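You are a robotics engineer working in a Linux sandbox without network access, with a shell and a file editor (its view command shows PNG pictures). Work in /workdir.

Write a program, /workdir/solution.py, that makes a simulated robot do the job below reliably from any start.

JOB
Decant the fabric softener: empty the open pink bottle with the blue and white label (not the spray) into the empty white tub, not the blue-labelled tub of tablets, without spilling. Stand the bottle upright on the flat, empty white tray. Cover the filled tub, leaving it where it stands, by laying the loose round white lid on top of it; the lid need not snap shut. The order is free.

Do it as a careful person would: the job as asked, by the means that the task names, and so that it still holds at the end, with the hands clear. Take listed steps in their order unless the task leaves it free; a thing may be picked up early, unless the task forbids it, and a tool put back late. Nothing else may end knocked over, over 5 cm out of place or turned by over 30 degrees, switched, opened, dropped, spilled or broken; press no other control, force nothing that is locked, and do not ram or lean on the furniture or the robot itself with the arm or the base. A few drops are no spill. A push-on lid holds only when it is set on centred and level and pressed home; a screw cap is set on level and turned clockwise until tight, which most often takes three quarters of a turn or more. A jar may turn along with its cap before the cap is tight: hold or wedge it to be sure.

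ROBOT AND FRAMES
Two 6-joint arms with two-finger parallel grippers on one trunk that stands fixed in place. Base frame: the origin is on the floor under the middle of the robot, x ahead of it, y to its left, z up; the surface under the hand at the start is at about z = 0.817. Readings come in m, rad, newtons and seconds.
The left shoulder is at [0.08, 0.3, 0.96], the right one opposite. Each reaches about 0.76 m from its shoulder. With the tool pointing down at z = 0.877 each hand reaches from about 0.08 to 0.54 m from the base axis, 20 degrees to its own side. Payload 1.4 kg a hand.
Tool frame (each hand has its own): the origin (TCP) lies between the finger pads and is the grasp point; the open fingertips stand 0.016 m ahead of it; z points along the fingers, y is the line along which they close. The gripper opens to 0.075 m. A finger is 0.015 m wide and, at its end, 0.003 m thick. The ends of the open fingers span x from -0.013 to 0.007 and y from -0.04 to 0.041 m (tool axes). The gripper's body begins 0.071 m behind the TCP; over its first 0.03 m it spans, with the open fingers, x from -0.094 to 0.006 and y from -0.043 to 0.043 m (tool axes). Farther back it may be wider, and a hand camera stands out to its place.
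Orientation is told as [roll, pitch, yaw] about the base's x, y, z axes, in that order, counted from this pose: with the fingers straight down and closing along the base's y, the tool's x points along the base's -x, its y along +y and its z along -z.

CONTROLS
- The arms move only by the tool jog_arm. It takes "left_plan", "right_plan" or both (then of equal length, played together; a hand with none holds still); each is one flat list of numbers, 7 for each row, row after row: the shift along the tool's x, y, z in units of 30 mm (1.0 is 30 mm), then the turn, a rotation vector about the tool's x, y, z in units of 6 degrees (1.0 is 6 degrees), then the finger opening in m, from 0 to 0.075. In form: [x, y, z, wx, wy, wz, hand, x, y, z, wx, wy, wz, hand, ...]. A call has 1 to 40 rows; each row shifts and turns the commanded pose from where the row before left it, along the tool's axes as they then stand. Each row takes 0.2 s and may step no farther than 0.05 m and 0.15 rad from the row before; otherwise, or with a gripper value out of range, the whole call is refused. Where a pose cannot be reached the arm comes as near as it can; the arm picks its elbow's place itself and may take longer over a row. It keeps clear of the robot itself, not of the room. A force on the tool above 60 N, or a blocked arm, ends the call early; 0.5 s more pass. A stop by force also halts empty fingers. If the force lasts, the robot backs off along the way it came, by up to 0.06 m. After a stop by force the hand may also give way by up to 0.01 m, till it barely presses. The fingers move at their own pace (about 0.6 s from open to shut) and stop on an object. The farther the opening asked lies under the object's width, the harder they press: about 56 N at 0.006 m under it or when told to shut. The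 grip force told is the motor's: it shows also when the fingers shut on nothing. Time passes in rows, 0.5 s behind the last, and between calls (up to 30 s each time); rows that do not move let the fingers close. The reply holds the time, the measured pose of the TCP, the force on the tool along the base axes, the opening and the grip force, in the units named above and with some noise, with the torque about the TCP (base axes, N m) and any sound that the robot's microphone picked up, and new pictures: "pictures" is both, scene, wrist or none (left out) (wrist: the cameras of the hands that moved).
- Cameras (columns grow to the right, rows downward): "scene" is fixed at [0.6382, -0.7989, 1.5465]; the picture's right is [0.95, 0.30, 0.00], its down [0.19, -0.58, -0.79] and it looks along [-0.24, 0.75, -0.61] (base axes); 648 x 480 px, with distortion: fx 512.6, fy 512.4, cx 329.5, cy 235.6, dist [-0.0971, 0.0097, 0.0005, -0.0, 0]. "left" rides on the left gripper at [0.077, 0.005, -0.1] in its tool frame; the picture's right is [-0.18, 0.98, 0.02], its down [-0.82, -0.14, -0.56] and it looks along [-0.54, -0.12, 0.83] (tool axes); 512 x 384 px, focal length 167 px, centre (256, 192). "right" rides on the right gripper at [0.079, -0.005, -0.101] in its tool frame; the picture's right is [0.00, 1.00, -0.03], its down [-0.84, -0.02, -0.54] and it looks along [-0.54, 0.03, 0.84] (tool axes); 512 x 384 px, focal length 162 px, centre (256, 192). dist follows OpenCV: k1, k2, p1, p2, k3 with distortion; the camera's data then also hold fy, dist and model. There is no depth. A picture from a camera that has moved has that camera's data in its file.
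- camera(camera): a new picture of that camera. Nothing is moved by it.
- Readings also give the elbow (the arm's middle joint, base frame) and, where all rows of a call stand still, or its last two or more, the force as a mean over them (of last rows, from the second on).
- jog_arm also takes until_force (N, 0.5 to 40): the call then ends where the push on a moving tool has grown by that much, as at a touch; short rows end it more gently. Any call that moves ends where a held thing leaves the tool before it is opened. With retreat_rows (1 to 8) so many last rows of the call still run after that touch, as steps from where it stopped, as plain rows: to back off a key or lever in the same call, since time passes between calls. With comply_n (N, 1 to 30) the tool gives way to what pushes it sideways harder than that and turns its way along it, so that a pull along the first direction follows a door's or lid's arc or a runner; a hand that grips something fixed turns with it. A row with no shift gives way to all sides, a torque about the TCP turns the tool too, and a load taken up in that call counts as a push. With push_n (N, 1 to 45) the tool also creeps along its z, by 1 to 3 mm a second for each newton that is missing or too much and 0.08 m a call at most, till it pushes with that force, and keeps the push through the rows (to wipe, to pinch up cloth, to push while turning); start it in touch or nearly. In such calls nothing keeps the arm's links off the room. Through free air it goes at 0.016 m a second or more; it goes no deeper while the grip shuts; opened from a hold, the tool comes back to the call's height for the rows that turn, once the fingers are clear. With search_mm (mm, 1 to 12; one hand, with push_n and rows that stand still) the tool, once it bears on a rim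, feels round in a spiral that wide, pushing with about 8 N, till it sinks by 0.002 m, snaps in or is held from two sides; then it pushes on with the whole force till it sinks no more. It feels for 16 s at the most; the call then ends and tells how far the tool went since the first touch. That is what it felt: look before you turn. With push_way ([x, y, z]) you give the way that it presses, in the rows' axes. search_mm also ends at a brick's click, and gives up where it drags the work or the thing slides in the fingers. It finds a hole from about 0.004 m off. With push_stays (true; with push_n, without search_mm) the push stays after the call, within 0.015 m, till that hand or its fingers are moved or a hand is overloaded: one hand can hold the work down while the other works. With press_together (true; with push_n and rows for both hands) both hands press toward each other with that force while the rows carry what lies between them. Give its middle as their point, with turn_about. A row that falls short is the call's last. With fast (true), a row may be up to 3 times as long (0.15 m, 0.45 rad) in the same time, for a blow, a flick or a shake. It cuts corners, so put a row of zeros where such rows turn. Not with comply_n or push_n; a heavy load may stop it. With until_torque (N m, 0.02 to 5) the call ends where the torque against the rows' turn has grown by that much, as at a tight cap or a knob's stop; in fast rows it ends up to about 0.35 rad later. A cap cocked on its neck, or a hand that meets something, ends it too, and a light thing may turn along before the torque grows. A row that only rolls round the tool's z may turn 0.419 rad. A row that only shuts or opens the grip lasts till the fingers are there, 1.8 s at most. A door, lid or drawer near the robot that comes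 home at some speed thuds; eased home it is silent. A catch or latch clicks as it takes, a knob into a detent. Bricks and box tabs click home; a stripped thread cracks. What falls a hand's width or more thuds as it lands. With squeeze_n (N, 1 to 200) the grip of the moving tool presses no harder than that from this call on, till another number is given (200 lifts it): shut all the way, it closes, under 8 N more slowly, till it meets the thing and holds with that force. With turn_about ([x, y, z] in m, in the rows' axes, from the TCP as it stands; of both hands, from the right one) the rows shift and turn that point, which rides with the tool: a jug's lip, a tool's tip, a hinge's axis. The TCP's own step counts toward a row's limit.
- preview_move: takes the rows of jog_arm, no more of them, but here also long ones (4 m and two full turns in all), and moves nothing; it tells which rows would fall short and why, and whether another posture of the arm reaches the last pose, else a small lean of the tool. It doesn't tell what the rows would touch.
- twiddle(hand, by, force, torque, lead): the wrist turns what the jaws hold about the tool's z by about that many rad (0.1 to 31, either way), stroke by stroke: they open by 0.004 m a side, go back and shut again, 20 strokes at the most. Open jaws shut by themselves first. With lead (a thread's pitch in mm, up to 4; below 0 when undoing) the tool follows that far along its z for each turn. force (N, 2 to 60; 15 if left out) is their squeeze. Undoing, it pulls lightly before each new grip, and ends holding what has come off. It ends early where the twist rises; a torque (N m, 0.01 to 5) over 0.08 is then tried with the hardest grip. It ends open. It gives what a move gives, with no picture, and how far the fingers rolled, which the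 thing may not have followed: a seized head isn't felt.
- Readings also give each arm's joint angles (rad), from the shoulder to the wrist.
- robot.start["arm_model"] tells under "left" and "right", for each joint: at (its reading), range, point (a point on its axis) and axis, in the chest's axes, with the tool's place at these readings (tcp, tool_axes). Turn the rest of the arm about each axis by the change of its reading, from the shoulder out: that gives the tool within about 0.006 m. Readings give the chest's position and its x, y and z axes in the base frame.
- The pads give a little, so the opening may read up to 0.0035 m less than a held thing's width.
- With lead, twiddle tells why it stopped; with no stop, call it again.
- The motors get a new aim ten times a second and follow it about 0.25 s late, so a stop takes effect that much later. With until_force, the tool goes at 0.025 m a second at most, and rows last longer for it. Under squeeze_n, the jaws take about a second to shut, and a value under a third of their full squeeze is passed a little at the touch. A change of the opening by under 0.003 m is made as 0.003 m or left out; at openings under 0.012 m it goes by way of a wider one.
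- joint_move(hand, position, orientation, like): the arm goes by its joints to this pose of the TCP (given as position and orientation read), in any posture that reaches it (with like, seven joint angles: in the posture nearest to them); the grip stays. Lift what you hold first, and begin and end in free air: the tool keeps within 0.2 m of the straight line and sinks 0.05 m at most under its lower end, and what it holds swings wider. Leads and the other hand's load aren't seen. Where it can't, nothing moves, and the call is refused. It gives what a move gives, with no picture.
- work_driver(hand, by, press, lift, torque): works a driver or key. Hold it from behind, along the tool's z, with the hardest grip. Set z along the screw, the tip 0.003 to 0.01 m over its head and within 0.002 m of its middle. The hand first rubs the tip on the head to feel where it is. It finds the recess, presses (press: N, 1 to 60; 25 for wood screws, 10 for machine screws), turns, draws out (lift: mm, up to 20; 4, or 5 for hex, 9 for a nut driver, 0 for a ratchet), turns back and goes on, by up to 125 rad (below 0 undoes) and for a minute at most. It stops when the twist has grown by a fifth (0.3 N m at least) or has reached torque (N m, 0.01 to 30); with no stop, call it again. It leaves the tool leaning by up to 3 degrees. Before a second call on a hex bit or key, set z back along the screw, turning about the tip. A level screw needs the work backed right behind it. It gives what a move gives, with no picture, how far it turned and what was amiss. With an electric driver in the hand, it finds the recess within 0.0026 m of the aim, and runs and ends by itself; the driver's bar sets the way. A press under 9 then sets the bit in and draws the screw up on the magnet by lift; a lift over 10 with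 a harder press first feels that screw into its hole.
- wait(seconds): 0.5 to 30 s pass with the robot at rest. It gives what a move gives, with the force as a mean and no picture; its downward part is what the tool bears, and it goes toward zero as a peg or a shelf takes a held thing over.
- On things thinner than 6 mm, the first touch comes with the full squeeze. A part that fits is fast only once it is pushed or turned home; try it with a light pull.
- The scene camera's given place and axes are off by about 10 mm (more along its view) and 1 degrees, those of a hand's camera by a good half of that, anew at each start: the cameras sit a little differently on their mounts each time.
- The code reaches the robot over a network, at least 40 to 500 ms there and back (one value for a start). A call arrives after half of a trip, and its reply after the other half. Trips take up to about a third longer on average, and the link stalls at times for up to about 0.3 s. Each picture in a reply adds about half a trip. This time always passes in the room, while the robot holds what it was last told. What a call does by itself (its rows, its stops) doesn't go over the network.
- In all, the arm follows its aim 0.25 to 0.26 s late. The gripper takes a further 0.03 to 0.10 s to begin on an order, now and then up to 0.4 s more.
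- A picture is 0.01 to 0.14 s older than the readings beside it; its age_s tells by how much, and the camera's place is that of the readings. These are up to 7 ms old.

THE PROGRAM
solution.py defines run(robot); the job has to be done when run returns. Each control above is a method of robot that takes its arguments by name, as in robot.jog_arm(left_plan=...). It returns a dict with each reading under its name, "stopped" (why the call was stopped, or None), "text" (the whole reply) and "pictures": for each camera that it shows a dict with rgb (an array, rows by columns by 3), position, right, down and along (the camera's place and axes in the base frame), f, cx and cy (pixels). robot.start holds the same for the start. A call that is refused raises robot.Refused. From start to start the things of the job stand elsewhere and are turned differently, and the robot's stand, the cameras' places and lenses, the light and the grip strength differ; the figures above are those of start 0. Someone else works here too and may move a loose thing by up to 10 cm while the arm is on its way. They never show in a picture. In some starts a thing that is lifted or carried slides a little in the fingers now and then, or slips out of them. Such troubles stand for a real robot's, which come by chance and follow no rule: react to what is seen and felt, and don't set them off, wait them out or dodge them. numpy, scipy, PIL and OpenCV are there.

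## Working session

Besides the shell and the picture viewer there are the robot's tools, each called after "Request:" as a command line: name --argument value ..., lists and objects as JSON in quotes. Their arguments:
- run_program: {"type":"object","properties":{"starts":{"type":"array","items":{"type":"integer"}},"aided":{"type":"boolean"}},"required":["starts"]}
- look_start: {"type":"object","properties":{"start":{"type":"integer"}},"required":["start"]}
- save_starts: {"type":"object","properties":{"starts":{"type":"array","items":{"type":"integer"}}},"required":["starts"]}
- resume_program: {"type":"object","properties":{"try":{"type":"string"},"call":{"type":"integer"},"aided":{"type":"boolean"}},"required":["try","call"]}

Start 0 reads:
time: 0.0
left_position: [0.3969, 0.2996, 0.8846]
left_orientation: [0.009, 0.0, -0.01]
left_ft_force: [0.0, -0.3, 0.0]
left_moment: [0.01, -0.01, 0.0]
left_opening: 0.0749
left_grip_force: 0.0
left_joint angles: [0.005, 0.468, 0.0, 1.628, 1.045, 1.58, -0.005]
left_elbow: [0.1989, 0.2991, 1.1959]
right_position: [0.3974, -0.301, 0.8842]
right_orientation: [-0.009, -0.001, 0.005]
right_ft_force: [-0.3, -0.7, -0.6]
right_moment: [-0.04, 0.01, 0.0]
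right_opening: 0.0749
right_grip_force: 0.0
right_joint angles: [0.002, 0.468, 0.0, 1.63, 1.042, 1.58, -0.003]
right_elbow: [0.1989, -0.3001, 1.1958]
chest position: [-0.0, 0.0, 0.96]
chest axes: [[1.0, 0.0, 0.0], [0.0, 1.0, 0.0], [0.0, 0.0, 1.0]]
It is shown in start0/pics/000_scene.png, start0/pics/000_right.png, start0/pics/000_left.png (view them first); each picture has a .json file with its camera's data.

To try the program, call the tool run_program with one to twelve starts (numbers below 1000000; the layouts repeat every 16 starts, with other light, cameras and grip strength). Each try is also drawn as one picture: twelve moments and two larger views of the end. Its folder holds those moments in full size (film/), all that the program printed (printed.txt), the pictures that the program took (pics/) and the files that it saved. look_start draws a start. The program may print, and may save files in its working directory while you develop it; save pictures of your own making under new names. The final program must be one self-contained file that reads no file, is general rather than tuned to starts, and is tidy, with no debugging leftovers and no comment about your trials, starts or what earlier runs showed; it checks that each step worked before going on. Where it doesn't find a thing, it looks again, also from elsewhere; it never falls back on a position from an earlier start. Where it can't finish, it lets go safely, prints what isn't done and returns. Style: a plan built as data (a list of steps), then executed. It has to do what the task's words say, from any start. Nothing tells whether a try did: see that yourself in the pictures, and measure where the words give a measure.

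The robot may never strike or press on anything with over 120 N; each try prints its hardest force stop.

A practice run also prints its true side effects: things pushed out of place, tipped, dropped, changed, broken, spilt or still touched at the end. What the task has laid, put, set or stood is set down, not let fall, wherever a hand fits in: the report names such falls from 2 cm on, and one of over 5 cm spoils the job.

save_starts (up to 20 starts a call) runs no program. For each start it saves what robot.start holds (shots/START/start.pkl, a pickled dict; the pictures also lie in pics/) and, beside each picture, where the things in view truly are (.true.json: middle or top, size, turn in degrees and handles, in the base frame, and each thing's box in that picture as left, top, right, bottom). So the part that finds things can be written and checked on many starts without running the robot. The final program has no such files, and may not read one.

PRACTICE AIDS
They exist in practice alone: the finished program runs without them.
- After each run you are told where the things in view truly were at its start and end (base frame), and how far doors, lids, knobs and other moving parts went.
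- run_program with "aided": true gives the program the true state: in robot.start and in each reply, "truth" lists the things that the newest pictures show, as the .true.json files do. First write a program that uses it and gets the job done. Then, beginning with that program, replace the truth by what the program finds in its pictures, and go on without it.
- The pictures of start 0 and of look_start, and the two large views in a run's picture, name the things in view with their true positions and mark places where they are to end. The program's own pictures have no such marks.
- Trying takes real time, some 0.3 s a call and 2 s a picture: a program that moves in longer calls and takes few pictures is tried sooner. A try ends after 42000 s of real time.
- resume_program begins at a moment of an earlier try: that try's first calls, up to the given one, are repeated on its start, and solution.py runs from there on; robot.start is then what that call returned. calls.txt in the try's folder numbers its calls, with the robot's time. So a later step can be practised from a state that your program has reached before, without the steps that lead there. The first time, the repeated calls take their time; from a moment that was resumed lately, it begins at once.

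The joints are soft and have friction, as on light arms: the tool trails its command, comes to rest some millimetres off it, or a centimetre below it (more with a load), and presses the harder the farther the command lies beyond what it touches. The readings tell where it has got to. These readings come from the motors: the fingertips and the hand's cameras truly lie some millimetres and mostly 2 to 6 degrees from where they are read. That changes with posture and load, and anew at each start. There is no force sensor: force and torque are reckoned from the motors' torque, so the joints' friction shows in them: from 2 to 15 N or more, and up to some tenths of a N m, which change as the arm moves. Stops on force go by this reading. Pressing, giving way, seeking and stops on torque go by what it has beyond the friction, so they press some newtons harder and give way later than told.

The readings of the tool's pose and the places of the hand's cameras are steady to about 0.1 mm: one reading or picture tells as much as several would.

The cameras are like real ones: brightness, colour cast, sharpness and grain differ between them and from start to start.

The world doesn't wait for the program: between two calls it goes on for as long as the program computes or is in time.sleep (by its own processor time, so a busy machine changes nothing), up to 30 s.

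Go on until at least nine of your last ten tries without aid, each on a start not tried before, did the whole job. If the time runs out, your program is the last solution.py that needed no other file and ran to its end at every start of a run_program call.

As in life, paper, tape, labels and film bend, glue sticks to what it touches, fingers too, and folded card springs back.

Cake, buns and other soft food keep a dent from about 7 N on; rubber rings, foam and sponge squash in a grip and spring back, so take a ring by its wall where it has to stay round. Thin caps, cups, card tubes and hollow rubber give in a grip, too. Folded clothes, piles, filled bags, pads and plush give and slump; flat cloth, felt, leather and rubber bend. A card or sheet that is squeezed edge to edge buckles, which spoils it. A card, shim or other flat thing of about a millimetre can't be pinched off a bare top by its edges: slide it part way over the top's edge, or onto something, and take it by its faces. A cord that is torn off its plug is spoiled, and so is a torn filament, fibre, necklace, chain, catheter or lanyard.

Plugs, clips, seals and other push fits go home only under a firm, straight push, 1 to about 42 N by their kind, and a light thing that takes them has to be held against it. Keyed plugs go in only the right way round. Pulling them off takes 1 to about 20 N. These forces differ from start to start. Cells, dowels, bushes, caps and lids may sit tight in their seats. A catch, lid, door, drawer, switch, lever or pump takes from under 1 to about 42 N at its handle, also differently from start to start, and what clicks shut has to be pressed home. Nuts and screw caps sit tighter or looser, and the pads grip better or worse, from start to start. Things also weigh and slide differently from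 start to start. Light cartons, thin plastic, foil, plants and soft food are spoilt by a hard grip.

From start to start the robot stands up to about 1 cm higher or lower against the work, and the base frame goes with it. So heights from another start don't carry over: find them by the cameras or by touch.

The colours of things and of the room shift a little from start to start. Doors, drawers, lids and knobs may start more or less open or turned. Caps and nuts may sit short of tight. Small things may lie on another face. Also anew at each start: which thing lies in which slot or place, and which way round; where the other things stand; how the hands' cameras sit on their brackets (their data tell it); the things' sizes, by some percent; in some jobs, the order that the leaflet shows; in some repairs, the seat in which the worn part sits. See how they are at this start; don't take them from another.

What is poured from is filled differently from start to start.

```bash
cd /workdir && ls -laR . | head -50 && cat start0/pics/*.json && nproc && free -g && python3 -V && pip list 2>/dev/null
```

```text
.:
total 16
drwxr-xr-x  4 agent agent 4096 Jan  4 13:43 .
drwxr-xr-x 22 root  root  4096 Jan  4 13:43 ..
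drwxr-xr-x  2 agent agent 4096 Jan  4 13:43 pics
drwxr-xr-x  3 agent agent 4096 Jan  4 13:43 start0

./pics:
total 8
drwxr-xr-x 2 agent agent 4096 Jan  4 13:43 .
drwxr-xr-x 4 agent agent 4096 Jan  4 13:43 ..

./start0:
total 12
drwxr-xr-x 3 agent agent 4096 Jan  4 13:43 .
drwxr-xr-x 4 agent agent 4096 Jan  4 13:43 ..
drwxr-xr-x 2 agent agent 4096 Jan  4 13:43 pics

./start0/pics:
total 1048
drwxr-xr-x 2 agent agent   4096 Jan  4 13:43 .
drwxr-xr-x 3 agent agent   4096 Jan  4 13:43 ..
-rw-r--r-- 1 agent agent    198 Jan  1  1970 000_left.json
-rw-r--r-- 1 agent agent 259386 Jan  1  1970 000_left.png
-rw-r--r-- 1 agent agent    199 Jan  1  1970 000_right.json
-rw-r--r-- 1 agent agent 284868 Jan  1  1970 000_right.png
-rw-r--r-- 1 agent agent    273 Jan  1  1970 000_scene.json
-rw-r--r-- 1 agent agent 501969 Jan  1  1970 000_scene.png
{"position": [0.3207, 0.3041, 0.9841], "right": [0.1877, 0.9821, -0.0127], "down": [0.819, -0.1494, 0.5539], "along": [0.5421, -0.1144, -0.8325], "f": 167.4, "cx": 256.0, "cy": 192.0, "age_s": 0.05}{"position": [0.3175, -0.3061, 0.9858], "right": [-0.0084, 0.9997, 0.0253], "down": [0.8409, -0.0066, 0.5412], "along": [0.5412, 0.0258, -0.8406], "f": 161.9, "cx": 256.0, "cy": 192.0, "age_s": 0.04}{"position": [0.6382, -0.7989, 1.5465], "right": [0.9525, 0.3047, 0.0], "down": [0.1869, -0.5842, -0.7898], "along": [-0.2406, 0.7522, -0.6134], "f": 512.6, "cx": 329.5, "cy": 235.6, "fy": 512.4, "dist": [-0.0971, 0.0097, 0.0005, -0.0, 0], "model": "radial", "age_s": 0.03}2
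               total        used        free      shared  buff/cache   available
Mem:               3           0           3           0           0           3
Swap:              0           0           0
Python 3.13.15
```

View /workdir/start0/pics/000_scene.png

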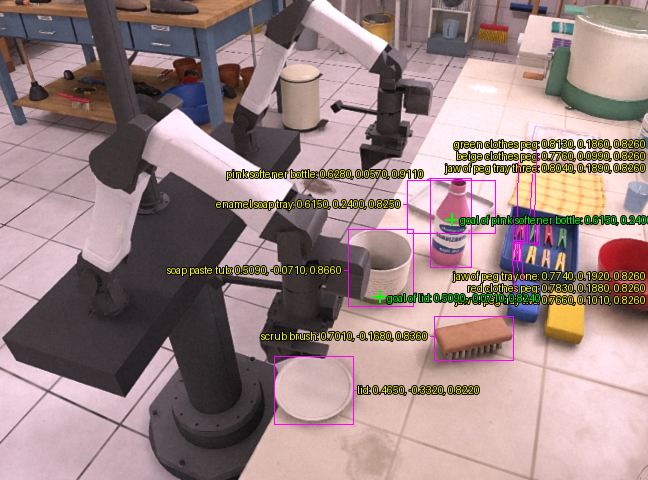

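View /workdir/start0/pics/000_right.png

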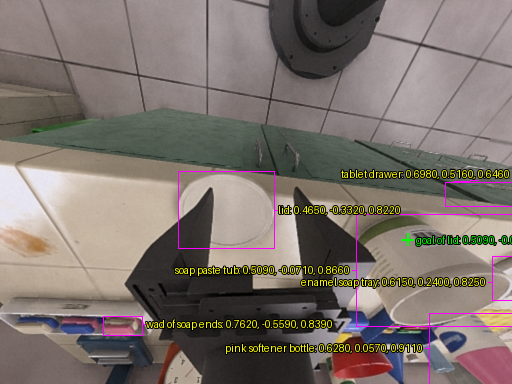

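View /workdir/start0/pics/000_left.png

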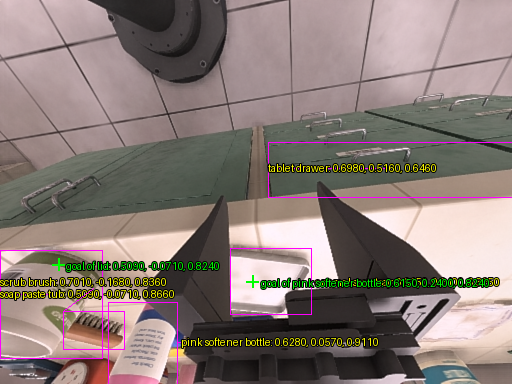

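Request:
save_starts --starts '[0,1,2,3,4,5,6,7,8,9,10,11,12,13,14,15,16,17,18,19]'

```text
shots/0: start.pkl, pics/000_scene.true.json, pics/000_right.true.json, pics/000_left.true.json
shots/1: start.pkl, pics/000_scene.true.json, pics/000_right.true.json, pics/000_left.true.json
shots/2: start.pkl, pics/000_scene.true.json, pics/000_right.true.json, pics/000_left.true.json
shots/3: start.pkl, pics/000_scene.true.json, pics/000_right.true.json, pics/000_left.true.json
shots/4: start.pkl, pics/000_scene.true.json, pics/000_right.true.json, pics/000_left.true.json
shots/5: start.pkl, pics/000_scene.true.json, pics/000_right.true.json, pics/000_left.true.json
shots/6: start.pkl, pics/000_scene.true.json, pics/000_right.true.json, pics/000_left.true.json
shots/7: start.pkl, pics/000_scene.true.json, pics/000_right.true.json, pics/000_left.true.json
shots/8: start.pkl, pics/000_scene.true.json, pics/000_right.true.json, pics/000_left.true.json
shots/9: start.pkl, pics/000_scene.true.json, pics/000_right.true.json, pics/000_left.true.json
shots/10: start.pkl, pics/000_scene.true.json, pics/000_right.true.json, pics/000_left.true.json
shots/11: start.pkl, pics/000_scene.true.json, pics/000_right.true.json, pics/000_left.true.json
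shots/12: start.pkl, pics/000_scene.true.json, pics/000_right.true.json, pics/000_left.true.json
shots/13: start.pkl, pics/000_scene.true.json, pics/000_right.true.json, pics/000_left.true.json
shots/14: start.pkl, pics/000_scene.true.json, pics/000_right.true.json, pics/000_left.true.json
shots/15: start.pkl, pics/000_scene.true.json, pics/000_right.true.json, pics/000_left.true.json
shots/16: start.pkl, pics/000_scene.true.json, pics/000_right.true.json, pics/000_left.true.json
shots/17: start.pkl, pics/000_scene.true.json, pics/000_right.true.json, pics/000_left.true.json
shots/18: start.pkl, pics/000_scene.true.json, pics/000_right.true.json, pics/000_left.true.json
shots/19: start.pkl, pics/000_scene.true.json, pics/000_right.true.json, pics/000_left.true.json
```

```bash
cd /workdir && ls -R shots | head -40; python3 -c "
import numpy, scipy, cv2, PIL; print(numpy.__version__, scipy.__version__, cv2.__version__, PIL.__version__)"; python3 -c "import matplotlib; print(matplotlib.__version__)"; python3 -c "import torch"; python3 -c "import sklearn"; which gcc g++ cc
```

```text
shots:
0
1
10
11
12
13
14
15
16
17
18
19
2
3
4
5
6
7
8
9

shots/0:
pics
start.pkl

shots/0/pics:
000_left.json
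000_left.png
000_left.true.json
000_right.json
000_right.png
000_right.true.json
000_scene.json
000_scene.png
000_scene.true.json

shots/1:
pics
start.pkl
2.3.5 1.16.1 4.12.0 12.3.0Traceback (most recent call last):
  File "<string>", line 1, in <module>
    import matplotlib; print(matplotlib.__version__)
    ^^^^^^^^^^^^^^^^^
ModuleNotFoundError: No module named 'matplotlib'
Traceback (most recent call last):
  File "<string>", line 1, in <module>
    import torch
ModuleNotFoundError: No module named 'torch'
Traceback (most recent call last):
  File "<string>", line 1, in <module>
    import sklearn
ModuleNotFoundError: No module named 'sklearn'
which: no gcc in (/usr/local/sbin:/usr/local/bin:/usr/sbin:/usr/bin:/sbin:/bin)
which: no g++ in (/usr/local/sbin:/usr/local/bin:/usr/sbin:/usr/bin:/sbin:/bin)
which: no cc in (/usr/local/sbin:/usr/local/bin:/usr/sbin:/usr/bin:/sbin:/bin)
```

```bash
cd /workdir && cat shots/0/pics/000_scene.true.json; echo; python3 -c "
import pickle
s=pickle.load(open('shots/0/start.pkl','rb'))
for k,v in s.items():
    if k=='pictures':
        for c,p in v.items(): print(c,{a:(b if a!='rgb' else b.shape) for a,b in p.items()})
    else: print(k,repr(v))
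"
```

```text
{"time_s": 0.0, "things": [{"name": "pink softener bottle", "centre": [0.628, 0.057, 0.911], "size": [0.067, 0.067, 0.188], "yaw": 9.0, "tilt": 0, "foot_top_z": [0.817, 1.005], "box": [430, 178, 471, 267]}, {"name": "soap paste tub", "centre": [0.509, -0.071, 0.866], "size": [0.122, 0.122, 0.097], "yaw": 144.0, "tilt": 0, "foot_top_z": [0.817, 0.914], "box": [348, 229, 413, 306]}, {"name": "enamel soap tray", "centre": [0.615, 0.24, 0.825], "size": [0.17, 0.14, 0.016], "yaw": 156.0, "tilt": 0, "foot_top_z": [0.817, 0.833], "box": [407, 180, 495, 233]}, {"name": "lid", "centre": [0.465, -0.332, 0.822], "size": [0.13, 0.13, 0.01], "yaw": 175.0, "tilt": 0, "foot_top_z": [0.817, 0.826], "box": [274, 356, 353, 424]}, {"name": "scrub brush", "centre": [0.701, -0.168, 0.836], "size": [0.13, 0.05, 0.038], "yaw": -150.0, "tilt": 0, "foot_top_z": [0.817, 0.855], "box": [434, 316, 513, 360]}, {"name": "jaw of peg tray one", "centre": [0.774, 0.192, 0.826], "moves": "turns", "axis": [0.06, -0.01, 1.0], "pivot": [0.778, 0.189, 0.826], "now": -0.0, "shut_open": [0.0, 17.0], "box": [513, 219, 524, 240]}, {"name": "red clothes peg", "centre": [0.783, 0.188, 0.826], "size": [0.074, 0.008, 0.01], "yaw": -98.0, "tilt": 4, "foot_top_z": [0.821, 0.832], "box": [520, 220, 527, 242]}, {"name": "jaw of peg tray two", "centre": [0.766, 0.101, 0.826], "moves": "turns", "axis": [0.06, 0.0, 1.0], "pivot": [0.771, 0.099, 0.826], "now": -0.0, "shut_open": [0.0, 17.0], "box": [512, 243, 518, 260]}, {"name": "jaw of peg tray three", "centre": [0.804, 0.189, 0.826], "moves": "turns", "axis": [0.06, -0.01, 1.0], "pivot": [0.808, 0.186, 0.826], "now": -0.0, "shut_open": [0.0, 17.0], "box": [529, 222, 536, 243]}, {"name": "beige clothes peg", "centre": [0.776, 0.099, 0.826], "size": [0.074,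 0.008, 0.01], "yaw": -93.0, "tilt": 4, "foot_top_z": [0.821, 0.832], "box": [516, 243, 521, 261]}, {"name": "green clothes peg", "centre": [0.813, 0.186, 0.826], "size": [0.074, 0.008, 0.01], "yaw": -95.0, "tilt": 4, "foot_top_z": [0.821, 0.832], "box": [534, 223, 539, 245]}, {"name": "tablet drawer", "centre": [0.698, 0.516, 0.646], "handles": [[0.494, 0.532, 0.646]], "moves": "slides", "axis": [-1.0, 0.08, 0.0], "now": 0.0, "shut_open": [0.0, 0.368]}, {"name": "wad of soap ends", "centre": [0.762, -0.559, 0.839], "size": [0.073, 0.048, 0.036], "yaw": -95.0, "tilt": 0, "foot_top_z": [0.821, 0.857]}]}
stopped None
text 'time: 0.0\nleft_position: [0.3969, 0.2996, 0.8846]\nleft_orientation: [0.009, 0.0, -0.01]\nleft_ft_force: [0.0, -0.3, 0.0]\nleft_moment: [0.01, -0.01, 0.0]\nleft_opening: 0.0749\nleft_grip_force: 0.0\nleft_joint angles: [0.005, 0.468, 0.0, 1.628, 1.045, 1.58, -0.005]\nleft_elbow: [0.1989, 0.2991, 1.1959]\nright_position: [0.3974, -0.301, 0.8842]\nright_orientation: [-0.009, -0.001, 0.005]\nright_ft_force: [-0.3, -0.7, -0.6]\nright_moment: [-0.04, 0.01, 0.0]\nright_opening: 0.0749\nright_grip_force: 0.0\nright_joint angles: [0.002, 0.468, 0.0, 1.63, 1.042, 1.58, -0.003]\nright_elbow: [0.1989, -0.3001, 1.1958]\nchest position: [-0.0, 0.0, 0.96]\nchest axes: [[1.0, 0.0, 0.0], [0.0, 1.0, 0.0], [0.0, 0.0, 1.0]]'
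time 0.0
left_position [0.3969, 0.2996, 0.8846]
left_orientation [0.009, 0.0, -0.01]
left_ft_force [0.0, -0.3, 0.0]
left_moment [0.01, -0.01, 0.0]
left_opening 0.0749
left_grip_force 0.0
left_joint angles [0.005, 0.468, 0.0, 1.628, 1.045, 1.58, -0.005]
left_elbow [0.1989, 0.2991, 1.1959]
right_position [0.3974, -0.301, 0.8842]
right_orientation [-0.009, -0.001, 0.005]
right_ft_force [-0.3, -0.7, -0.6]
right_moment [-0.04, 0.01, 0.0]
right_opening 0.0749
right_grip_force 0.0
right_joint angles [0.002, 0.468, 0.0, 1.63, 1.042, 1.58, -0.003]
right_elbow [0.1989, -0.3001, 1.1958]
chest position [-0.0, 0.0, 0.96]
chest axes [[1.0, 0.0, 0.0], [0.0, 1.0, 0.0], [0.0, 0.0, 1.0]]
scene {'position': array([ 0.6382, -0.7989,  1.5465]), 'right': array([0.9525, 0.3047, 0.    ]), 'down': array([ 0.1869, -0.5842, -0.7898]), 'along': array([-0.2406,  0.7522, -0.6134]), 'f': 512.6, 'cx': 329.5, 'cy': 235.6, 'fy': 512.4, 'dist': array([-0.0971,  0.0097,  0.0005, -0.    ,  0.    ]), 'model': 'radial', 'age_s': 0.03, 'rgb': (480, 648, 3)}
right {'position': array([ 0.3175, -0.3061,  0.9858]), 'right': array([-0.0084,  0.9997,  0.0253]), 'down': array([ 0.8409, -0.0066,  0.5412]), 'along': array([ 0.5412,  0.0258, -0.8406]), 'f': 161.9, 'cx': 256.0, 'cy': 192.0, 'age_s': 0.04, 'rgb': (384, 512, 3)}
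left {'position': array([0.3207, 0.3041, 0.9841]), 'right': array([ 0.1877,  0.9821, -0.0127]), 'down': array([ 0.819 , -0.1494,  0.5539]), 'along': array([ 0.5421, -0.1144, -0.8325]), 'f': 167.4, 'cx': 256.0, 'cy': 192.0, 'age_s': 0.05, 'rgb': (384, 512, 3)}
arm_model {'left': {'at': [0.00541, 0.46722, 0.0, 1.62892, 1.04563, 1.57882, -0.00506], 'range': [[-2.58309, 3.01942], [-1.53589, 2.05949], [0.0, 0.0], [0.03491, 3.05433], [-1.53589, 1.53589], [0.03491, 3.10669], [-2.05949, 2.05949]], 'point': [[0.06, 0.3, -0.0409], [0.08, 0.2999, 0.0], [0.08, 0.2999, 0.0], [0.1989, 0.2992, 0.2357], [0.4409, 0.2979, 0.1648], [0.4804, 0.2977, 0.0908], [0.4409, 0.2982, 0.0555]], 'axis': [[0.0, 0.0, -1.0], [0.0054, 1.0, 0.0], [0.0, 0.0, 0.0], [0.0054, 1.0, 0.0], [0.0054, 1.0, 0.0], [1.0, -0.0054, -0.0001], [0.0, -0.0081, 1.0]], 'slides': [False, False, False, False, False, False, False], 'tcp': [0.3969, 0.2997, -0.0755], 'tool_axes': [[-0.9999, 0.0105, 0.0001], [0.0105, 0.9999, 0.0081], [0.0, 0.0081, -1.0]]}, 'right': {'at': [0.00192, 0.46757, 0.0, 1.62961, 1.04249, 1.57917, -0.00384], 'range': [[-2.58309, 3.01942], [-1.53589, 2.05949], [0.0, 0.0], [0.03491, 3.05433], [-1.53589, 1.53589], [0.03491, 3.10669], [-2.05949, 2.05949]], 'point': [[0.06, -0.3, -0.0409], [0.08, -0.2999, 0.0], [0.08, -0.2999, 0.0], [0.199, -0.2997, 0.2357], [0.441, -0.2992, 0.1645], [0.4806, -0.2992, 0.0905], [0.4412, -0.2995, 0.0552]], 'axis': [[0.0, 0.0, 1.0], [-0.002, 1.0, 0.0], [0.0, 0.0, 0.0], [-0.002, 1.0, 0.0], [-0.002, 1.0, 0.0], [-1.0, -0.002, -0.0019], [0.0019, -0.0084, -1.0]], 'slides': [False, False, False, False, False, False, False], 'tcp': [0.3974, -0.3009, -0.0759], 'tool_axes': [[-1.0, -0.0057, -0.0019], [-0.0057, 0.9999, -0.0084], [0.0019, -0.0084, -1.0]]}}
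```

```bash
cd /workdir && mkdir -p v && python3 -c "
import cv2,numpy as np
for g in range(4):
    ims=[cv2.imread(f'shots/{i}/pics/000_scene.png') for i in range(4*g,4*g+4)]
    for i,im in enumerate(ims): cv2.putText(im,str(4*g+i),(10,30),0,1,(0,255,255),2)
    cv2.imwrite(f'v/g{g}.png',np.vstack([np.hstack(ims[:2]),np.hstack(ims[2:])]))
"
```

```text
(no output)
```

View /workdir/v/g0.png

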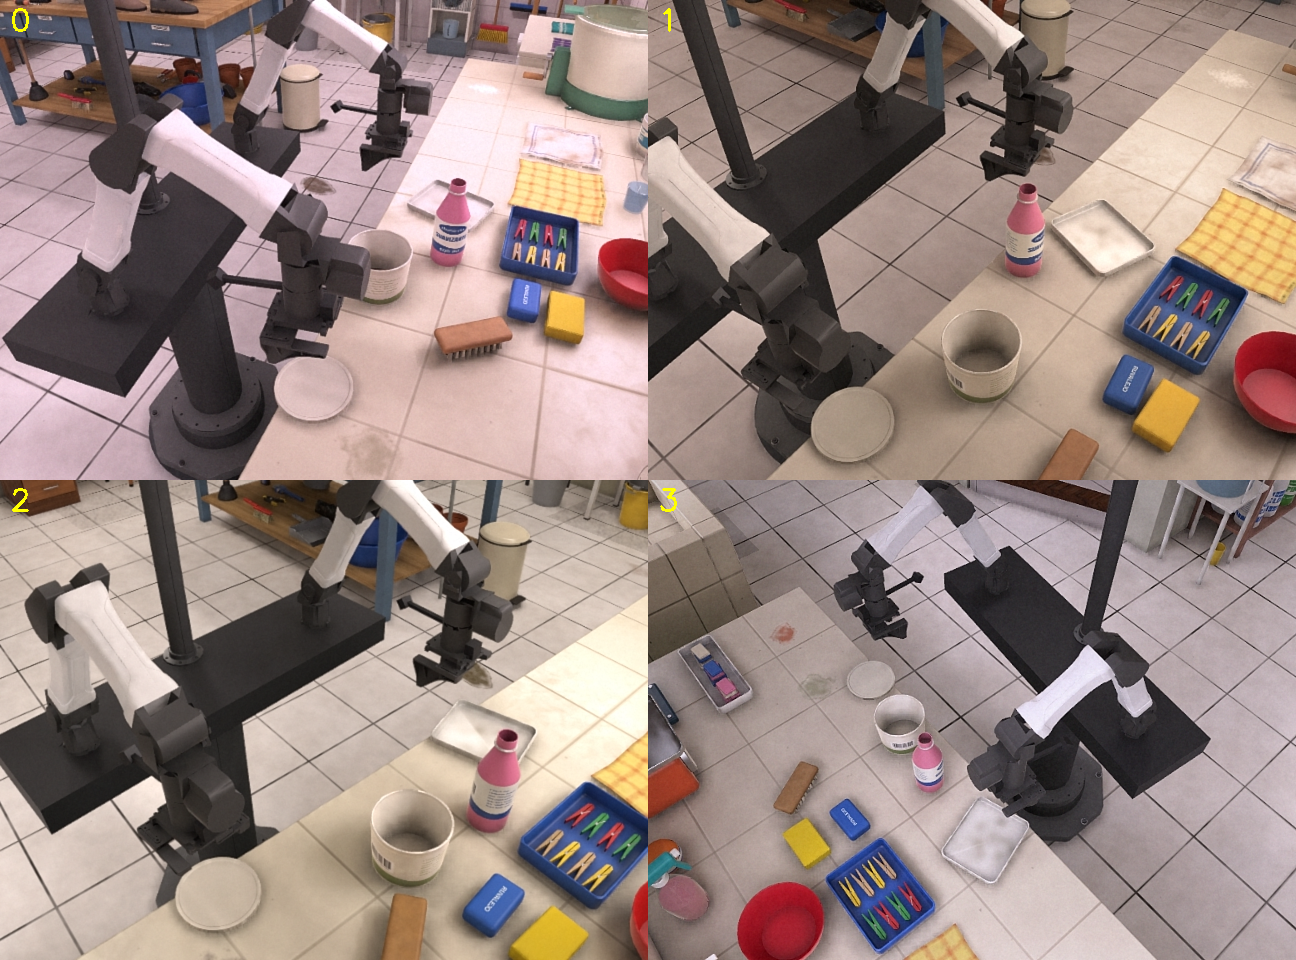

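View /workdir/v/g1.png

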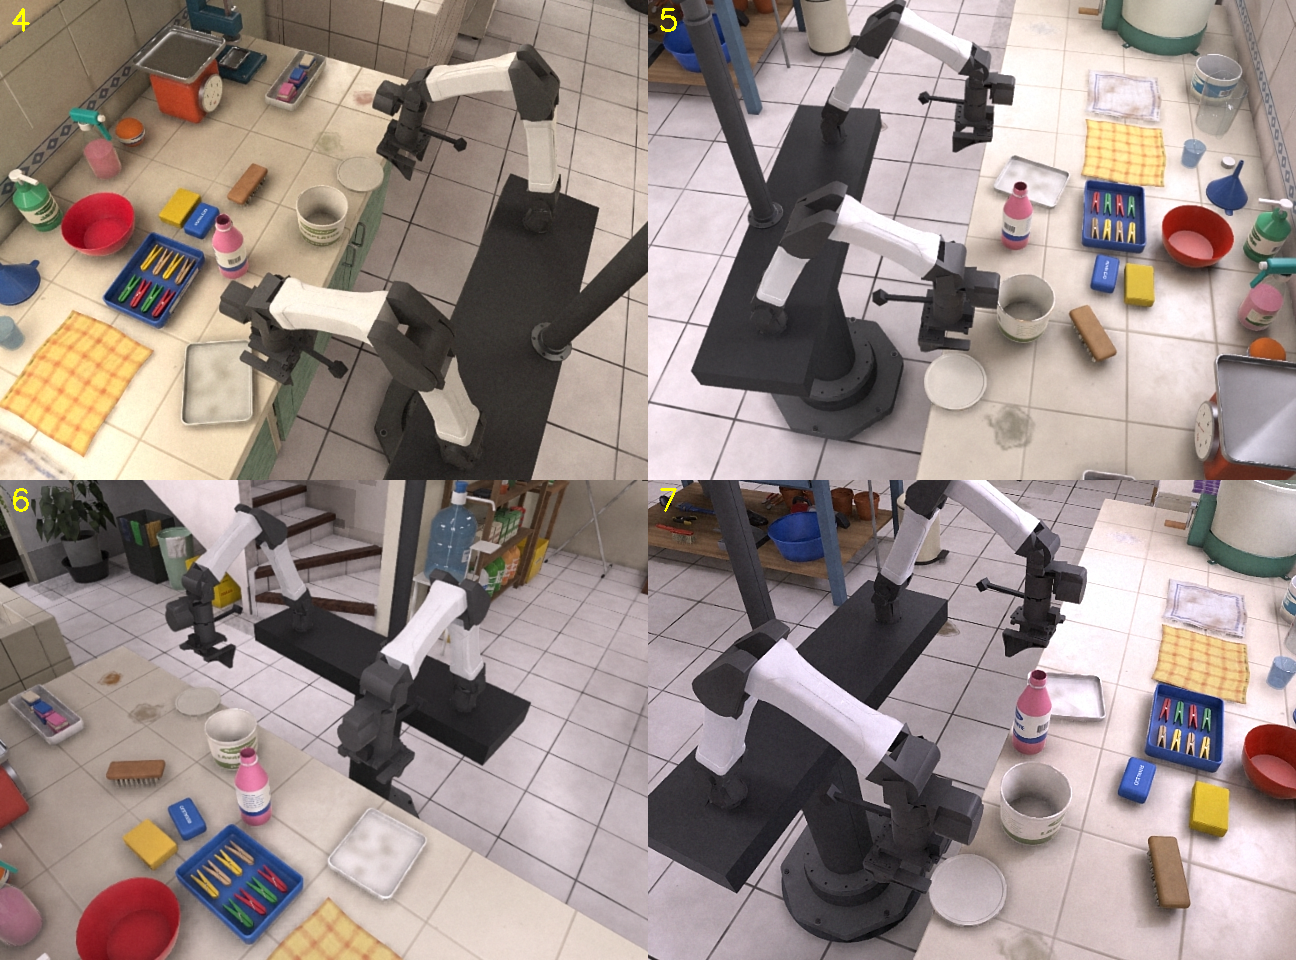

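View /workdir/v/g2.png

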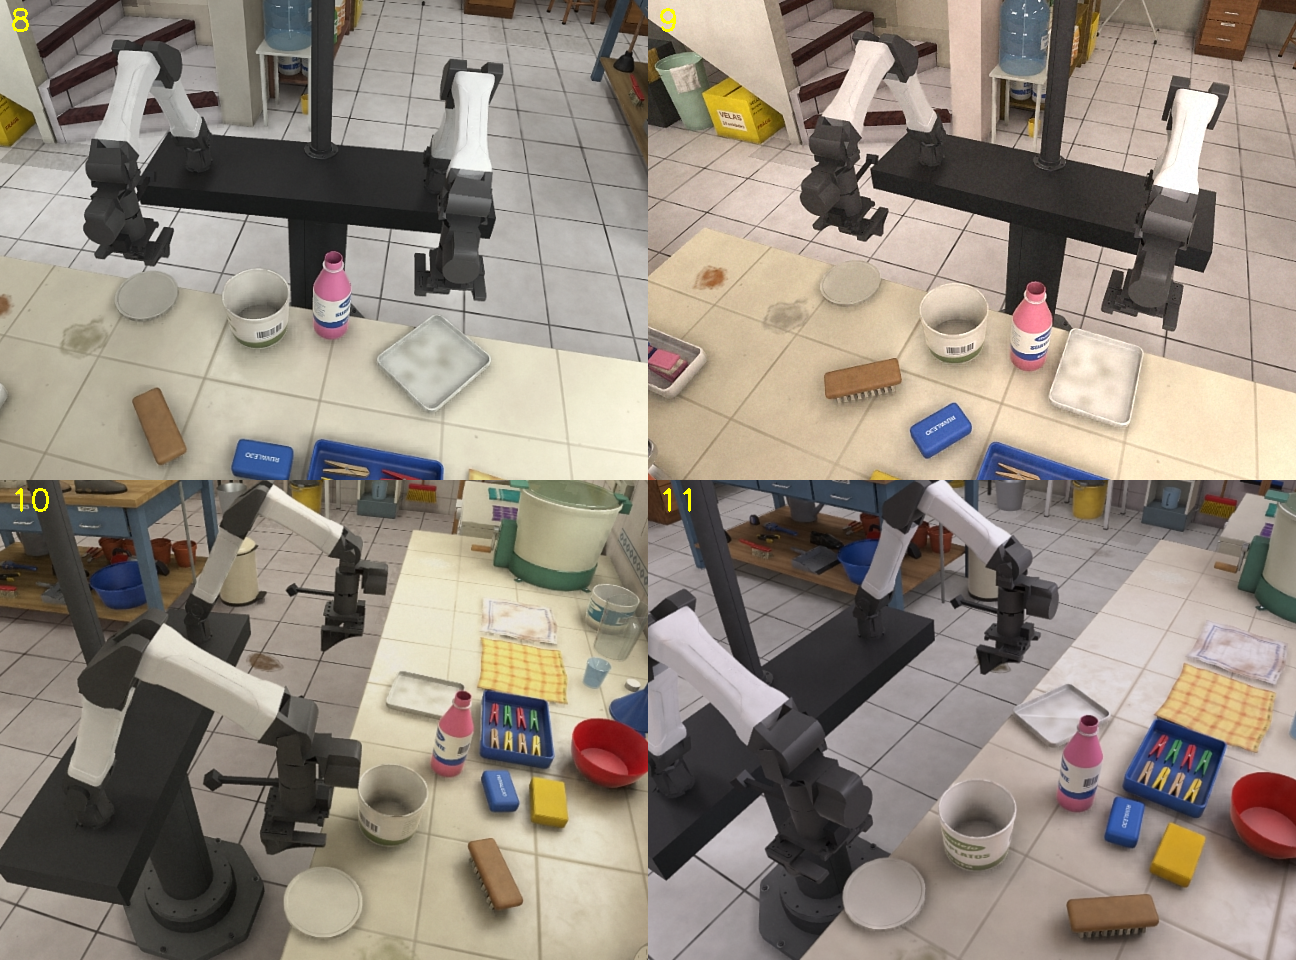

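View /workdir/v/g3.png

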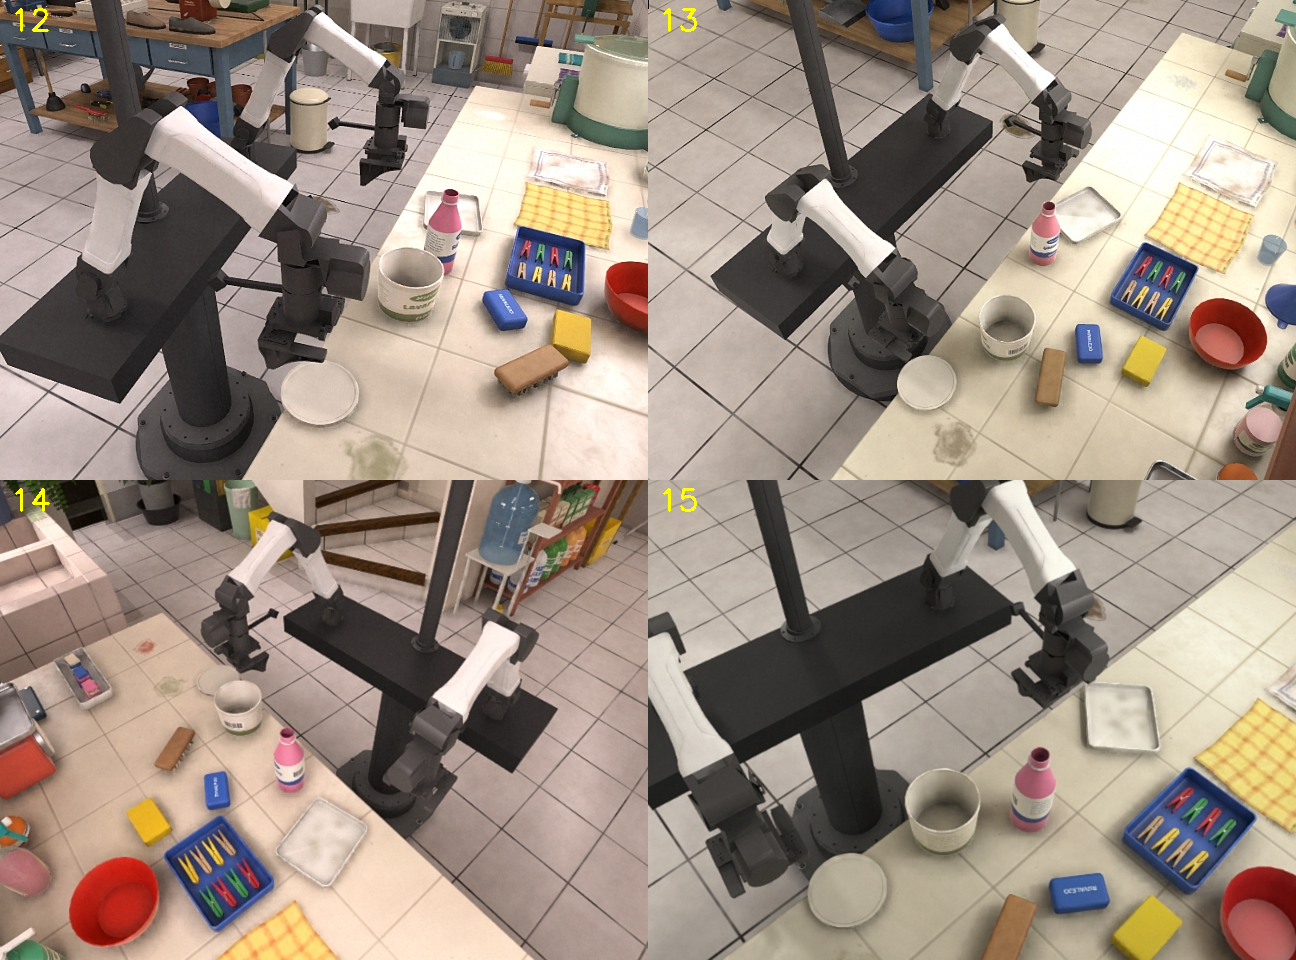

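```bash
cd /workdir && python3 -c "
import json,pickle
for i in range(20):
    T={}
    for c in ['scene','left','right']:
        for t in json.load(open(f'shots/{i}/pics/000_{c}.true.json'))['things']: T[t['name']]=t
    print(i)
    for n in ['pink softener bottle','soap paste tub','enamel soap tray','lid','scrub brush']:
        t=T.get(n)
        if t: print('   ',n[:12].ljust(12),t['centre'],t['size'],t['yaw'],t['tilt'],t['foot_top_z'])
    s=pickle.load(open(f'shots/{i}/start.pkl','rb'))
    p=s['pictures']['scene']; print('    cam',p['position'],p['f'],p['rgb'].shape,p.get('dist'),s['pictures']['left']['f'],s['pictures']['right']['f'],s['pictures']['right']['rgb'].shape,s['pictures']['right'].get('dist'), s['left_position'], s['chest position'])
"
```

```text
0
    pink softene [0.628, 0.057, 0.911] [0.067, 0.067, 0.188] 9.0 0 [0.817, 1.005]
    soap paste t [0.509, -0.071, 0.866] [0.122, 0.122, 0.097] 144.0 0 [0.817, 0.914]
    enamel soap  [0.615, 0.24, 0.825] [0.17, 0.14, 0.016] 156.0 0 [0.817, 0.833]
    lid          [0.465, -0.332, 0.822] [0.13, 0.13, 0.01] 175.0 0 [0.817, 0.826]
    scrub brush  [0.701, -0.168, 0.836] [0.13, 0.05, 0.038] -150.0 0 [0.817, 0.855]
    cam [ 0.6382 -0.7989  1.5465] 512.6 (480, 648, 3) [-0.0971  0.0097  0.0005 -0.      0.    ] 167.4 161.9 (384, 512, 3) None [0.3969, 0.2996, 0.8846] [-0.0, 0.0, 0.96]
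1
    pink softene [0.556, 0.148, 0.904] [0.067, 0.067, 0.188] 100.0 0 [0.81, 0.998]
    soap paste t [0.628, -0.097, 0.859] [0.122, 0.122, 0.097] -146.0 0 [0.81, 0.907]
    enamel soap  [0.648, 0.295, 0.818] [0.17, 0.14, 0.016] 155.0 0 [0.81, 0.826]
    lid          [0.516, -0.284, 0.815] [0.13, 0.13, 0.01] 177.0 0 [0.81, 0.82]
    scrub brush  [0.823, -0.18, 0.829] [0.13, 0.05, 0.038] -89.0 0 [0.81, 0.848]
    cam [ 0.936  -0.5485  1.6511] 613.6 (480, 648, 3) [-0.1111  0.0252  0.     -0.0005  0.    ] 175.0 154.9 (384, 512, 3) None [0.3984, 0.3023, 0.8847] [-0.0001, -0.0002, 0.9602]
2
    pink softene [0.675, 0.109, 0.921] [0.067, 0.067, 0.188] 180.0 0 [0.827, 1.015]
    soap paste t [0.634, -0.05, 0.875] [0.122, 0.122, 0.097] -138.0 0 [0.827, 0.924]
    enamel soap  [0.556, 0.273, 0.835] [0.17, 0.14, 0.016] -169.0 0 [0.827, 0.843]
    lid          [0.48, -0.302, 0.831] [0.13, 0.13, 0.01] 176.0 0 [0.827, 0.836]
    scrub brush  [0.728, -0.17, 0.846] [0.13, 0.05, 0.038] -58.0 0 [0.827, 0.865]
    cam [ 0.961  -0.5362  1.6075] 607.5 (480, 648, 3) [-0.126   0.0386 -0.0008 -0.0008  0.    ] 182.8 164.6 (384, 512, 3) None [0.3977, 0.3025, 0.8863] [-0.0001, -0.0002, 0.9599]
3
    pink softene [0.552, 0.135, 0.915] [0.067, 0.067, 0.188] -122.0 0 [0.821, 1.009]
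    soap paste t [0.544, -0.01, 0.869] [0.122, 0.122, 0.097] 29.0 0 [0.821, 0.918]
    enamel soap  [0.525, 0.335, 0.829] [0.17, 0.14, 0.016] 25.0 0 [0.821, 0.837]
    lid          [0.529, -0.213, 0.825] [0.13, 0.13, 0.01] -173.0 0 [0.821, 0.83]
    cam [0.8285 0.7546 2.0453] 580.6 (480, 648, 3) [-0.0503  0.0159 -0.0014 -0.0014  0.    ] 147.7 173.8 (384, 512, 3) None [0.3967, 0.2999, 0.8852] [-0.0001, 0.0001, 0.9601]
4
    pink softene [0.662, 0.149, 0.917] [0.067, 0.067, 0.188] 107.0 0 [0.823, 1.011]
    soap paste t [0.533, -0.047, 0.872] [0.122, 0.122, 0.097] -165.0 0 [0.823, 0.92]
    enamel soap  [0.538, 0.395, 0.831] [0.17, 0.14, 0.016] -57.0 0 [0.823, 0.839]
    lid          [0.525, -0.258, 0.828] [0.13, 0.13, 0.01] -175.0 0 [0.823, 0.832]
    cam [0.2246 0.5958 1.8215] 490.9 (480, 648, 3) [-0.0726  0.0168  0.0003 -0.0009  0.    ] 169.7 173.7 (384, 512, 3) None [0.3978, 0.3003, 0.885] [0.0, -0.0001, 0.96]
5
    pink softene [0.57, 0.011, 0.915] [0.067, 0.067, 0.188] -156.0 0 [0.821, 1.009]
    soap paste t [0.595, -0.219, 0.87] [0.122, 0.122, 0.097] 153.0 0 [0.821, 0.918]
    enamel soap  [0.607, 0.207, 0.829] [0.17, 0.14, 0.016] -20.0 0 [0.821, 0.837]
    lid          [0.464, -0.379, 0.826] [0.13, 0.13, 0.01] 176.0 0 [0.821, 0.831]
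    scrub brush  [0.744, -0.251, 0.84] [0.13, 0.05, 0.038] -63.0 0 [0.821, 0.859]
    cam [ 0.525  -0.9598  1.9831] 619.7 (480, 648, 3) [-0.1149  0.024   0.0003  0.0025  0.    ] 157.8 154.0 (384, 512, 3) None [0.3989, 0.2971, 0.886] [0.0001, 0.0001, 0.96]
6
    pink softene [0.656, 0.155, 0.908] [0.067, 0.067, 0.188] -89.0 0 [0.814, 1.002]
    soap paste t [0.573, -0.022, 0.862] [0.122, 0.122, 0.097] 163.0 0 [0.814, 0.911]
    enamel soap  [0.552, 0.406, 0.822] [0.17, 0.14, 0.016] -172.0 0 [0.814, 0.83]
    lid          [0.515, -0.263, 0.818] [0.13, 0.13, 0.01] -175.0 0 [0.814, 0.823]
    cam [0.9814 0.6582 1.5832] 446.6 (480, 648, 3) [-0.0779  0.0143 -0.0004  0.0001  0.    ] 153.5 160.1 (384, 512, 3) None [0.3979, 0.2992, 0.8863] [0.0, -0.0, 0.96]
7
    pink softene [0.509, 0.081, 0.908] [0.067, 0.067, 0.188] -67.0 0 [0.814, 1.002]
    soap paste t [0.573, -0.097, 0.862] [0.122, 0.122, 0.097] 92.0 0 [0.814, 0.911]
    enamel soap  [0.54, 0.242, 0.822] [0.17, 0.14, 0.016] -161.0 0 [0.814, 0.83]
    lid          [0.523, -0.269, 0.819] [0.13, 0.13, 0.01] -176.0 0 [0.814, 0.823]
    cam [ 0.6694 -0.6411  1.6394] 528.0 (480, 648, 3) [-0.1135  0.0305 -0.0004  0.0007  0.    ] 148.2 182.2 (384, 512, 3) None [0.3958, 0.2988, 0.8873] [-0.0, -0.0002, 0.9598]
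8
    pink softene [0.495, 0.091, 0.923] [0.067, 0.067, 0.188] 168.0 0 [0.829, 1.017]
    soap paste t [0.516, -0.044, 0.878] [0.122, 0.122, 0.097] 0.0 0 [0.829, 0.926]
    enamel soap  [0.554, 0.287, 0.837] [0.17, 0.14, 0.016] 137.0 0 [0.829, 0.845]
    lid          [0.478, -0.287, 0.834] [0.13, 0.13, 0.01] 176.0 0 [0.829, 0.838]
    scrub brush  [0.757, -0.158, 0.848] [0.13, 0.05, 0.038] -141.0 0 [0.829, 0.867]
    cam [1.1345 0.1413 1.673 ] 535.1 (480, 648, 3) [-0.1082  0.0143  0.0018 -0.      0.    ] 153.6 169.3 (384, 512, 3) None [0.3974, 0.3004, 0.8851] [-0.0001, 0.0001, 0.96]
9
    pink softene [0.546, 0.134, 0.914] [0.067, 0.067, 0.188] 166.0 0 [0.82, 1.008]
    soap paste t [0.563, -0.004, 0.869] [0.122, 0.122, 0.097] -1.0 0 [0.82, 0.917]
    enamel soap  [0.542, 0.263, 0.828] [0.17, 0.14, 0.016] -180.0 0 [0.82, 0.836]
    lid          [0.512, -0.272, 0.825] [0.13, 0.13, 0.01] -178.0 0 [0.82, 0.83]
    scrub brush  [0.717, -0.11, 0.839] [0.13, 0.05, 0.038] -52.0 0 [0.82, 0.858]
    cam [1.0924 0.2733 1.6039] 495.8 (480, 648, 3) [-0.0947  0.0219 -0.     -0.0022  0.    ] 180.4 156.4 (384, 512, 3) None [0.3972, 0.3022, 0.885] [-0.0002, -0.0, 0.9599]
10
    pink softene [0.702, -0.044, 0.917] [0.067, 0.067, 0.188] -87.0 0 [0.823, 1.011]
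    soap paste t [0.589, -0.207, 0.872] [0.122, 0.122, 0.097] -170.0 0 [0.823, 0.92]
    enamel soap  [0.659, 0.175, 0.831] [0.17, 0.14, 0.016] -11.0 0 [0.823, 0.839]
    lid          [0.494, -0.386, 0.828] [0.13, 0.13, 0.01] 174.0 0 [0.823, 0.832]
    scrub brush  [0.771, -0.307, 0.842] [0.13, 0.05, 0.038] -72.0 0 [0.823, 0.861]
    cam [ 0.5531 -0.8091  1.6032] 512.5 (480, 648, 3) [-1.239e-01  1.340e-02  3.000e-04  1.000e-04  0.000e+00] 146.5 155.4 (384, 512, 3) None [0.3977, 0.3031, 0.8854] [0.0, -0.0001, 0.9598]
11
    pink softene [0.703, 0.053, 0.923] [0.067, 0.067, 0.188] -71.0 0 [0.829, 1.017]
    soap paste t [0.596, -0.123, 0.877] [0.122, 0.122, 0.097] -9.0 0 [0.829, 0.926]
    enamel soap  [0.591, 0.259, 0.837] [0.17, 0.14, 0.016] -116.0 0 [0.829, 0.845]
    lid          [0.517, -0.278, 0.833] [0.13, 0.13, 0.01] 178.0 0 [0.829, 0.838]
    cam [ 0.8601 -0.6257  1.5906] 553.5 (480, 648, 3) [-1.046e-01  1.110e-02 -1.000e-04  8.000e-04  0.000e+00] 180.0 169.6 (384, 512, 3) None [0.3968, 0.3032, 0.8847] [-0.0001, -0.0002, 0.9599]
12
    pink softene [0.614, 0.079, 0.904] [0.067, 0.067, 0.188] 101.0 0 [0.81, 0.998]
    soap paste t [0.569, -0.06, 0.859] [0.122, 0.122, 0.097] 61.0 0 [0.81, 0.908]
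    enamel soap  [0.625, 0.298, 0.818] [0.17, 0.14, 0.016] -83.0 0 [0.81, 0.826]
    lid          [0.472, -0.315, 0.815] [0.13, 0.13, 0.01] 173.0 0 [0.81, 0.82]
    scrub brush  [0.803, -0.177, 0.829] [0.13, 0.05, 0.038] -136.0 0 [0.81, 0.848]
    cam [ 0.6262 -0.7923  1.504 ] 499.9 (480, 648, 3) [-0.0836  0.0348 -0.0005  0.0003  0.    ] 178.7 166.5 (384, 512, 3) None [0.3969, 0.3034, 0.8847] [-0.0002, -0.0, 0.9601]
13
    pink softene [0.534, 0.109, 0.908] [0.067, 0.067, 0.188] 85.0 0 [0.814, 1.002]
    soap paste t [0.59, -0.146, 0.863] [0.122, 0.122, 0.097] -63.0 0 [0.814, 0.911]
    enamel soap  [0.552, 0.286, 0.822] [0.17, 0.14, 0.016] -112.0 0 [0.814, 0.83]
    lid          [0.509, -0.332, 0.819] [0.13, 0.13, 0.01] -178.0 0 [0.814, 0.824]
    scrub brush  [0.726, -0.178, 0.833] [0.13, 0.05, 0.038] -68.0 0 [0.814, 0.852]
    cam [ 0.9299 -0.7345  2.0049] 589.7 (480, 648, 3) [-0.087   0.0293  0.0014  0.0009  0.    ] 166.9 149.5 (384, 512, 3) None [0.3941, 0.3009, 0.8895] [-0.0001, 0.0003, 0.96]
14
    pink softene [0.592, 0.048, 0.923] [0.067, 0.067, 0.188] 49.0 0 [0.829, 1.017]
    soap paste t [0.549, -0.187, 0.877] [0.122, 0.122, 0.097] -5.0 0 [0.829, 0.926]
    enamel soap  [0.653, 0.21, 0.837] [0.17, 0.14, 0.016] 9.0 0 [0.829, 0.845]
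    lid          [0.496, -0.363, 0.834] [0.13, 0.13, 0.01] 175.0 0 [0.829, 0.838]
    scrub brush  [0.738, -0.22, 0.848] [0.13, 0.05, 0.038] -153.0 0 [0.829, 0.867]
    cam [0.9449 0.4755 1.6888] 419.7 (480, 648, 3) [-0.1122  0.0404  0.0002 -0.0002  0.    ] 168.6 178.1 (384, 512, 3) None [0.3987, 0.2973, 0.8852] [0.0, 0.0001, 0.9599]
15
    pink softene [0.599, 0.111, 0.919] [0.067, 0.067, 0.188] -152.0 0 [0.825, 1.013]
    soap paste t [0.528, -0.024, 0.874] [0.122, 0.122, 0.097] -166.0 0 [0.825, 0.922]
    enamel soap  [0.538, 0.405, 0.833] [0.17, 0.14, 0.016] -41.0 0 [0.825, 0.841]
    lid          [0.53, -0.217, 0.83] [0.13, 0.13, 0.01] -174.0 0 [0.825, 0.835]
    cam [ 0.9554 -0.3103  1.7596] 601.5 (480, 648, 3) [-0.0798  0.0072 -0.0013 -0.0006  0.    ] 175.2 157.3 (384, 512, 3) None [0.3976, 0.2982, 0.8847] [0.0, -0.0002, 0.9598]
16
    pink softene [0.628, 0.057, 0.911] [0.067, 0.067, 0.188] 9.0 0 [0.817, 1.005]
    soap paste t [0.509, -0.071, 0.866] [0.122, 0.122, 0.097] 144.0 0 [0.817, 0.914]
    enamel soap  [0.615, 0.24, 0.825] [0.17, 0.14, 0.016] 156.0 0 [0.817, 0.833]
    lid          [0.465, -0.332, 0.822] [0.13, 0.13, 0.01] 175.0 0 [0.817, 0.826]
    scrub brush  [0.701, -0.168, 0.836] [0.13, 0.05, 0.038] -150.0 0 [0.817, 0.855]
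    cam [0.9025 0.505  1.688 ] 436.6 (480, 648, 3) [-0.056   0.0049 -0.0002 -0.0026  0.    ] 184.5 163.1 (384, 512, 3) None [0.3972, 0.3011, 0.8847] [-0.0001, 0.0, 0.96]
17
    pink softene [0.556, 0.148, 0.904] [0.067, 0.067, 0.188] 100.0 0 [0.81, 0.998]
    soap paste t [0.628, -0.097, 0.859] [0.122, 0.122, 0.097] -146.0 0 [0.81, 0.907]
    enamel soap  [0.648, 0.295, 0.818] [0.17, 0.14, 0.016] 155.0 0 [0.81, 0.826]
    lid          [0.516, -0.284, 0.815] [0.13, 0.13, 0.01] 177.0 0 [0.81, 0.82]
    scrub brush  [0.823, -0.18, 0.829] [0.13, 0.05, 0.038] -89.0 0 [0.81, 0.848]
    cam [1.1818 0.3616 1.6043] 460.5 (480, 648, 3) [-0.103   0.0407  0.0002  0.0019  0.    ] 169.8 160.2 (384, 512, 3) None [0.3988, 0.3006, 0.8856] [0.0, 0.0001, 0.9602]
18
    pink softene [0.675, 0.109, 0.921] [0.067, 0.067, 0.188] 180.0 0 [0.827, 1.015]
    soap paste t [0.634, -0.05, 0.875] [0.122, 0.122, 0.097] -138.0 0 [0.827, 0.924]
    enamel soap  [0.556, 0.273, 0.835] [0.17, 0.14, 0.016] -169.0 0 [0.827, 0.843]
    lid          [0.48, -0.302, 0.831] [0.13, 0.13, 0.01] 176.0 0 [0.827, 0.836]
    scrub brush  [0.728, -0.17, 0.846] [0.13, 0.05, 0.038] -58.0 0 [0.827, 0.865]
    cam [ 0.9989 -0.1381  1.792 ] 601.5 (480, 648, 3) [-0.0891  0.0143  0.001  -0.0005  0.    ] 163.2 149.2 (384, 512, 3) None [0.3979, 0.2994, 0.8853] [-0.0001, -0.0, 0.9599]
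19
    pink softene [0.552, 0.135, 0.915] [0.067, 0.067, 0.188] -122.0 0 [0.821, 1.009]
    soap paste t [0.544, -0.01, 0.869] [0.122, 0.122, 0.097] 29.0 0 [0.821, 0.918]
    enamel soap  [0.525, 0.335, 0.829] [0.17, 0.14, 0.016] 25.0 0 [0.821, 0.837]
    lid          [0.529, -0.213, 0.825] [0.13, 0.13, 0.01] -173.0 0 [0.821, 0.83]
    cam [ 0.653  -0.4324  1.8006] 543.2 (480, 648, 3) [-0.0911  0.0233 -0.0013 -0.0007  0.    ] 178.2 171.7 (384, 512, 3) None [0.397, 0.2987, 0.8853] [0.0, -0.0001, 0.9599]
```

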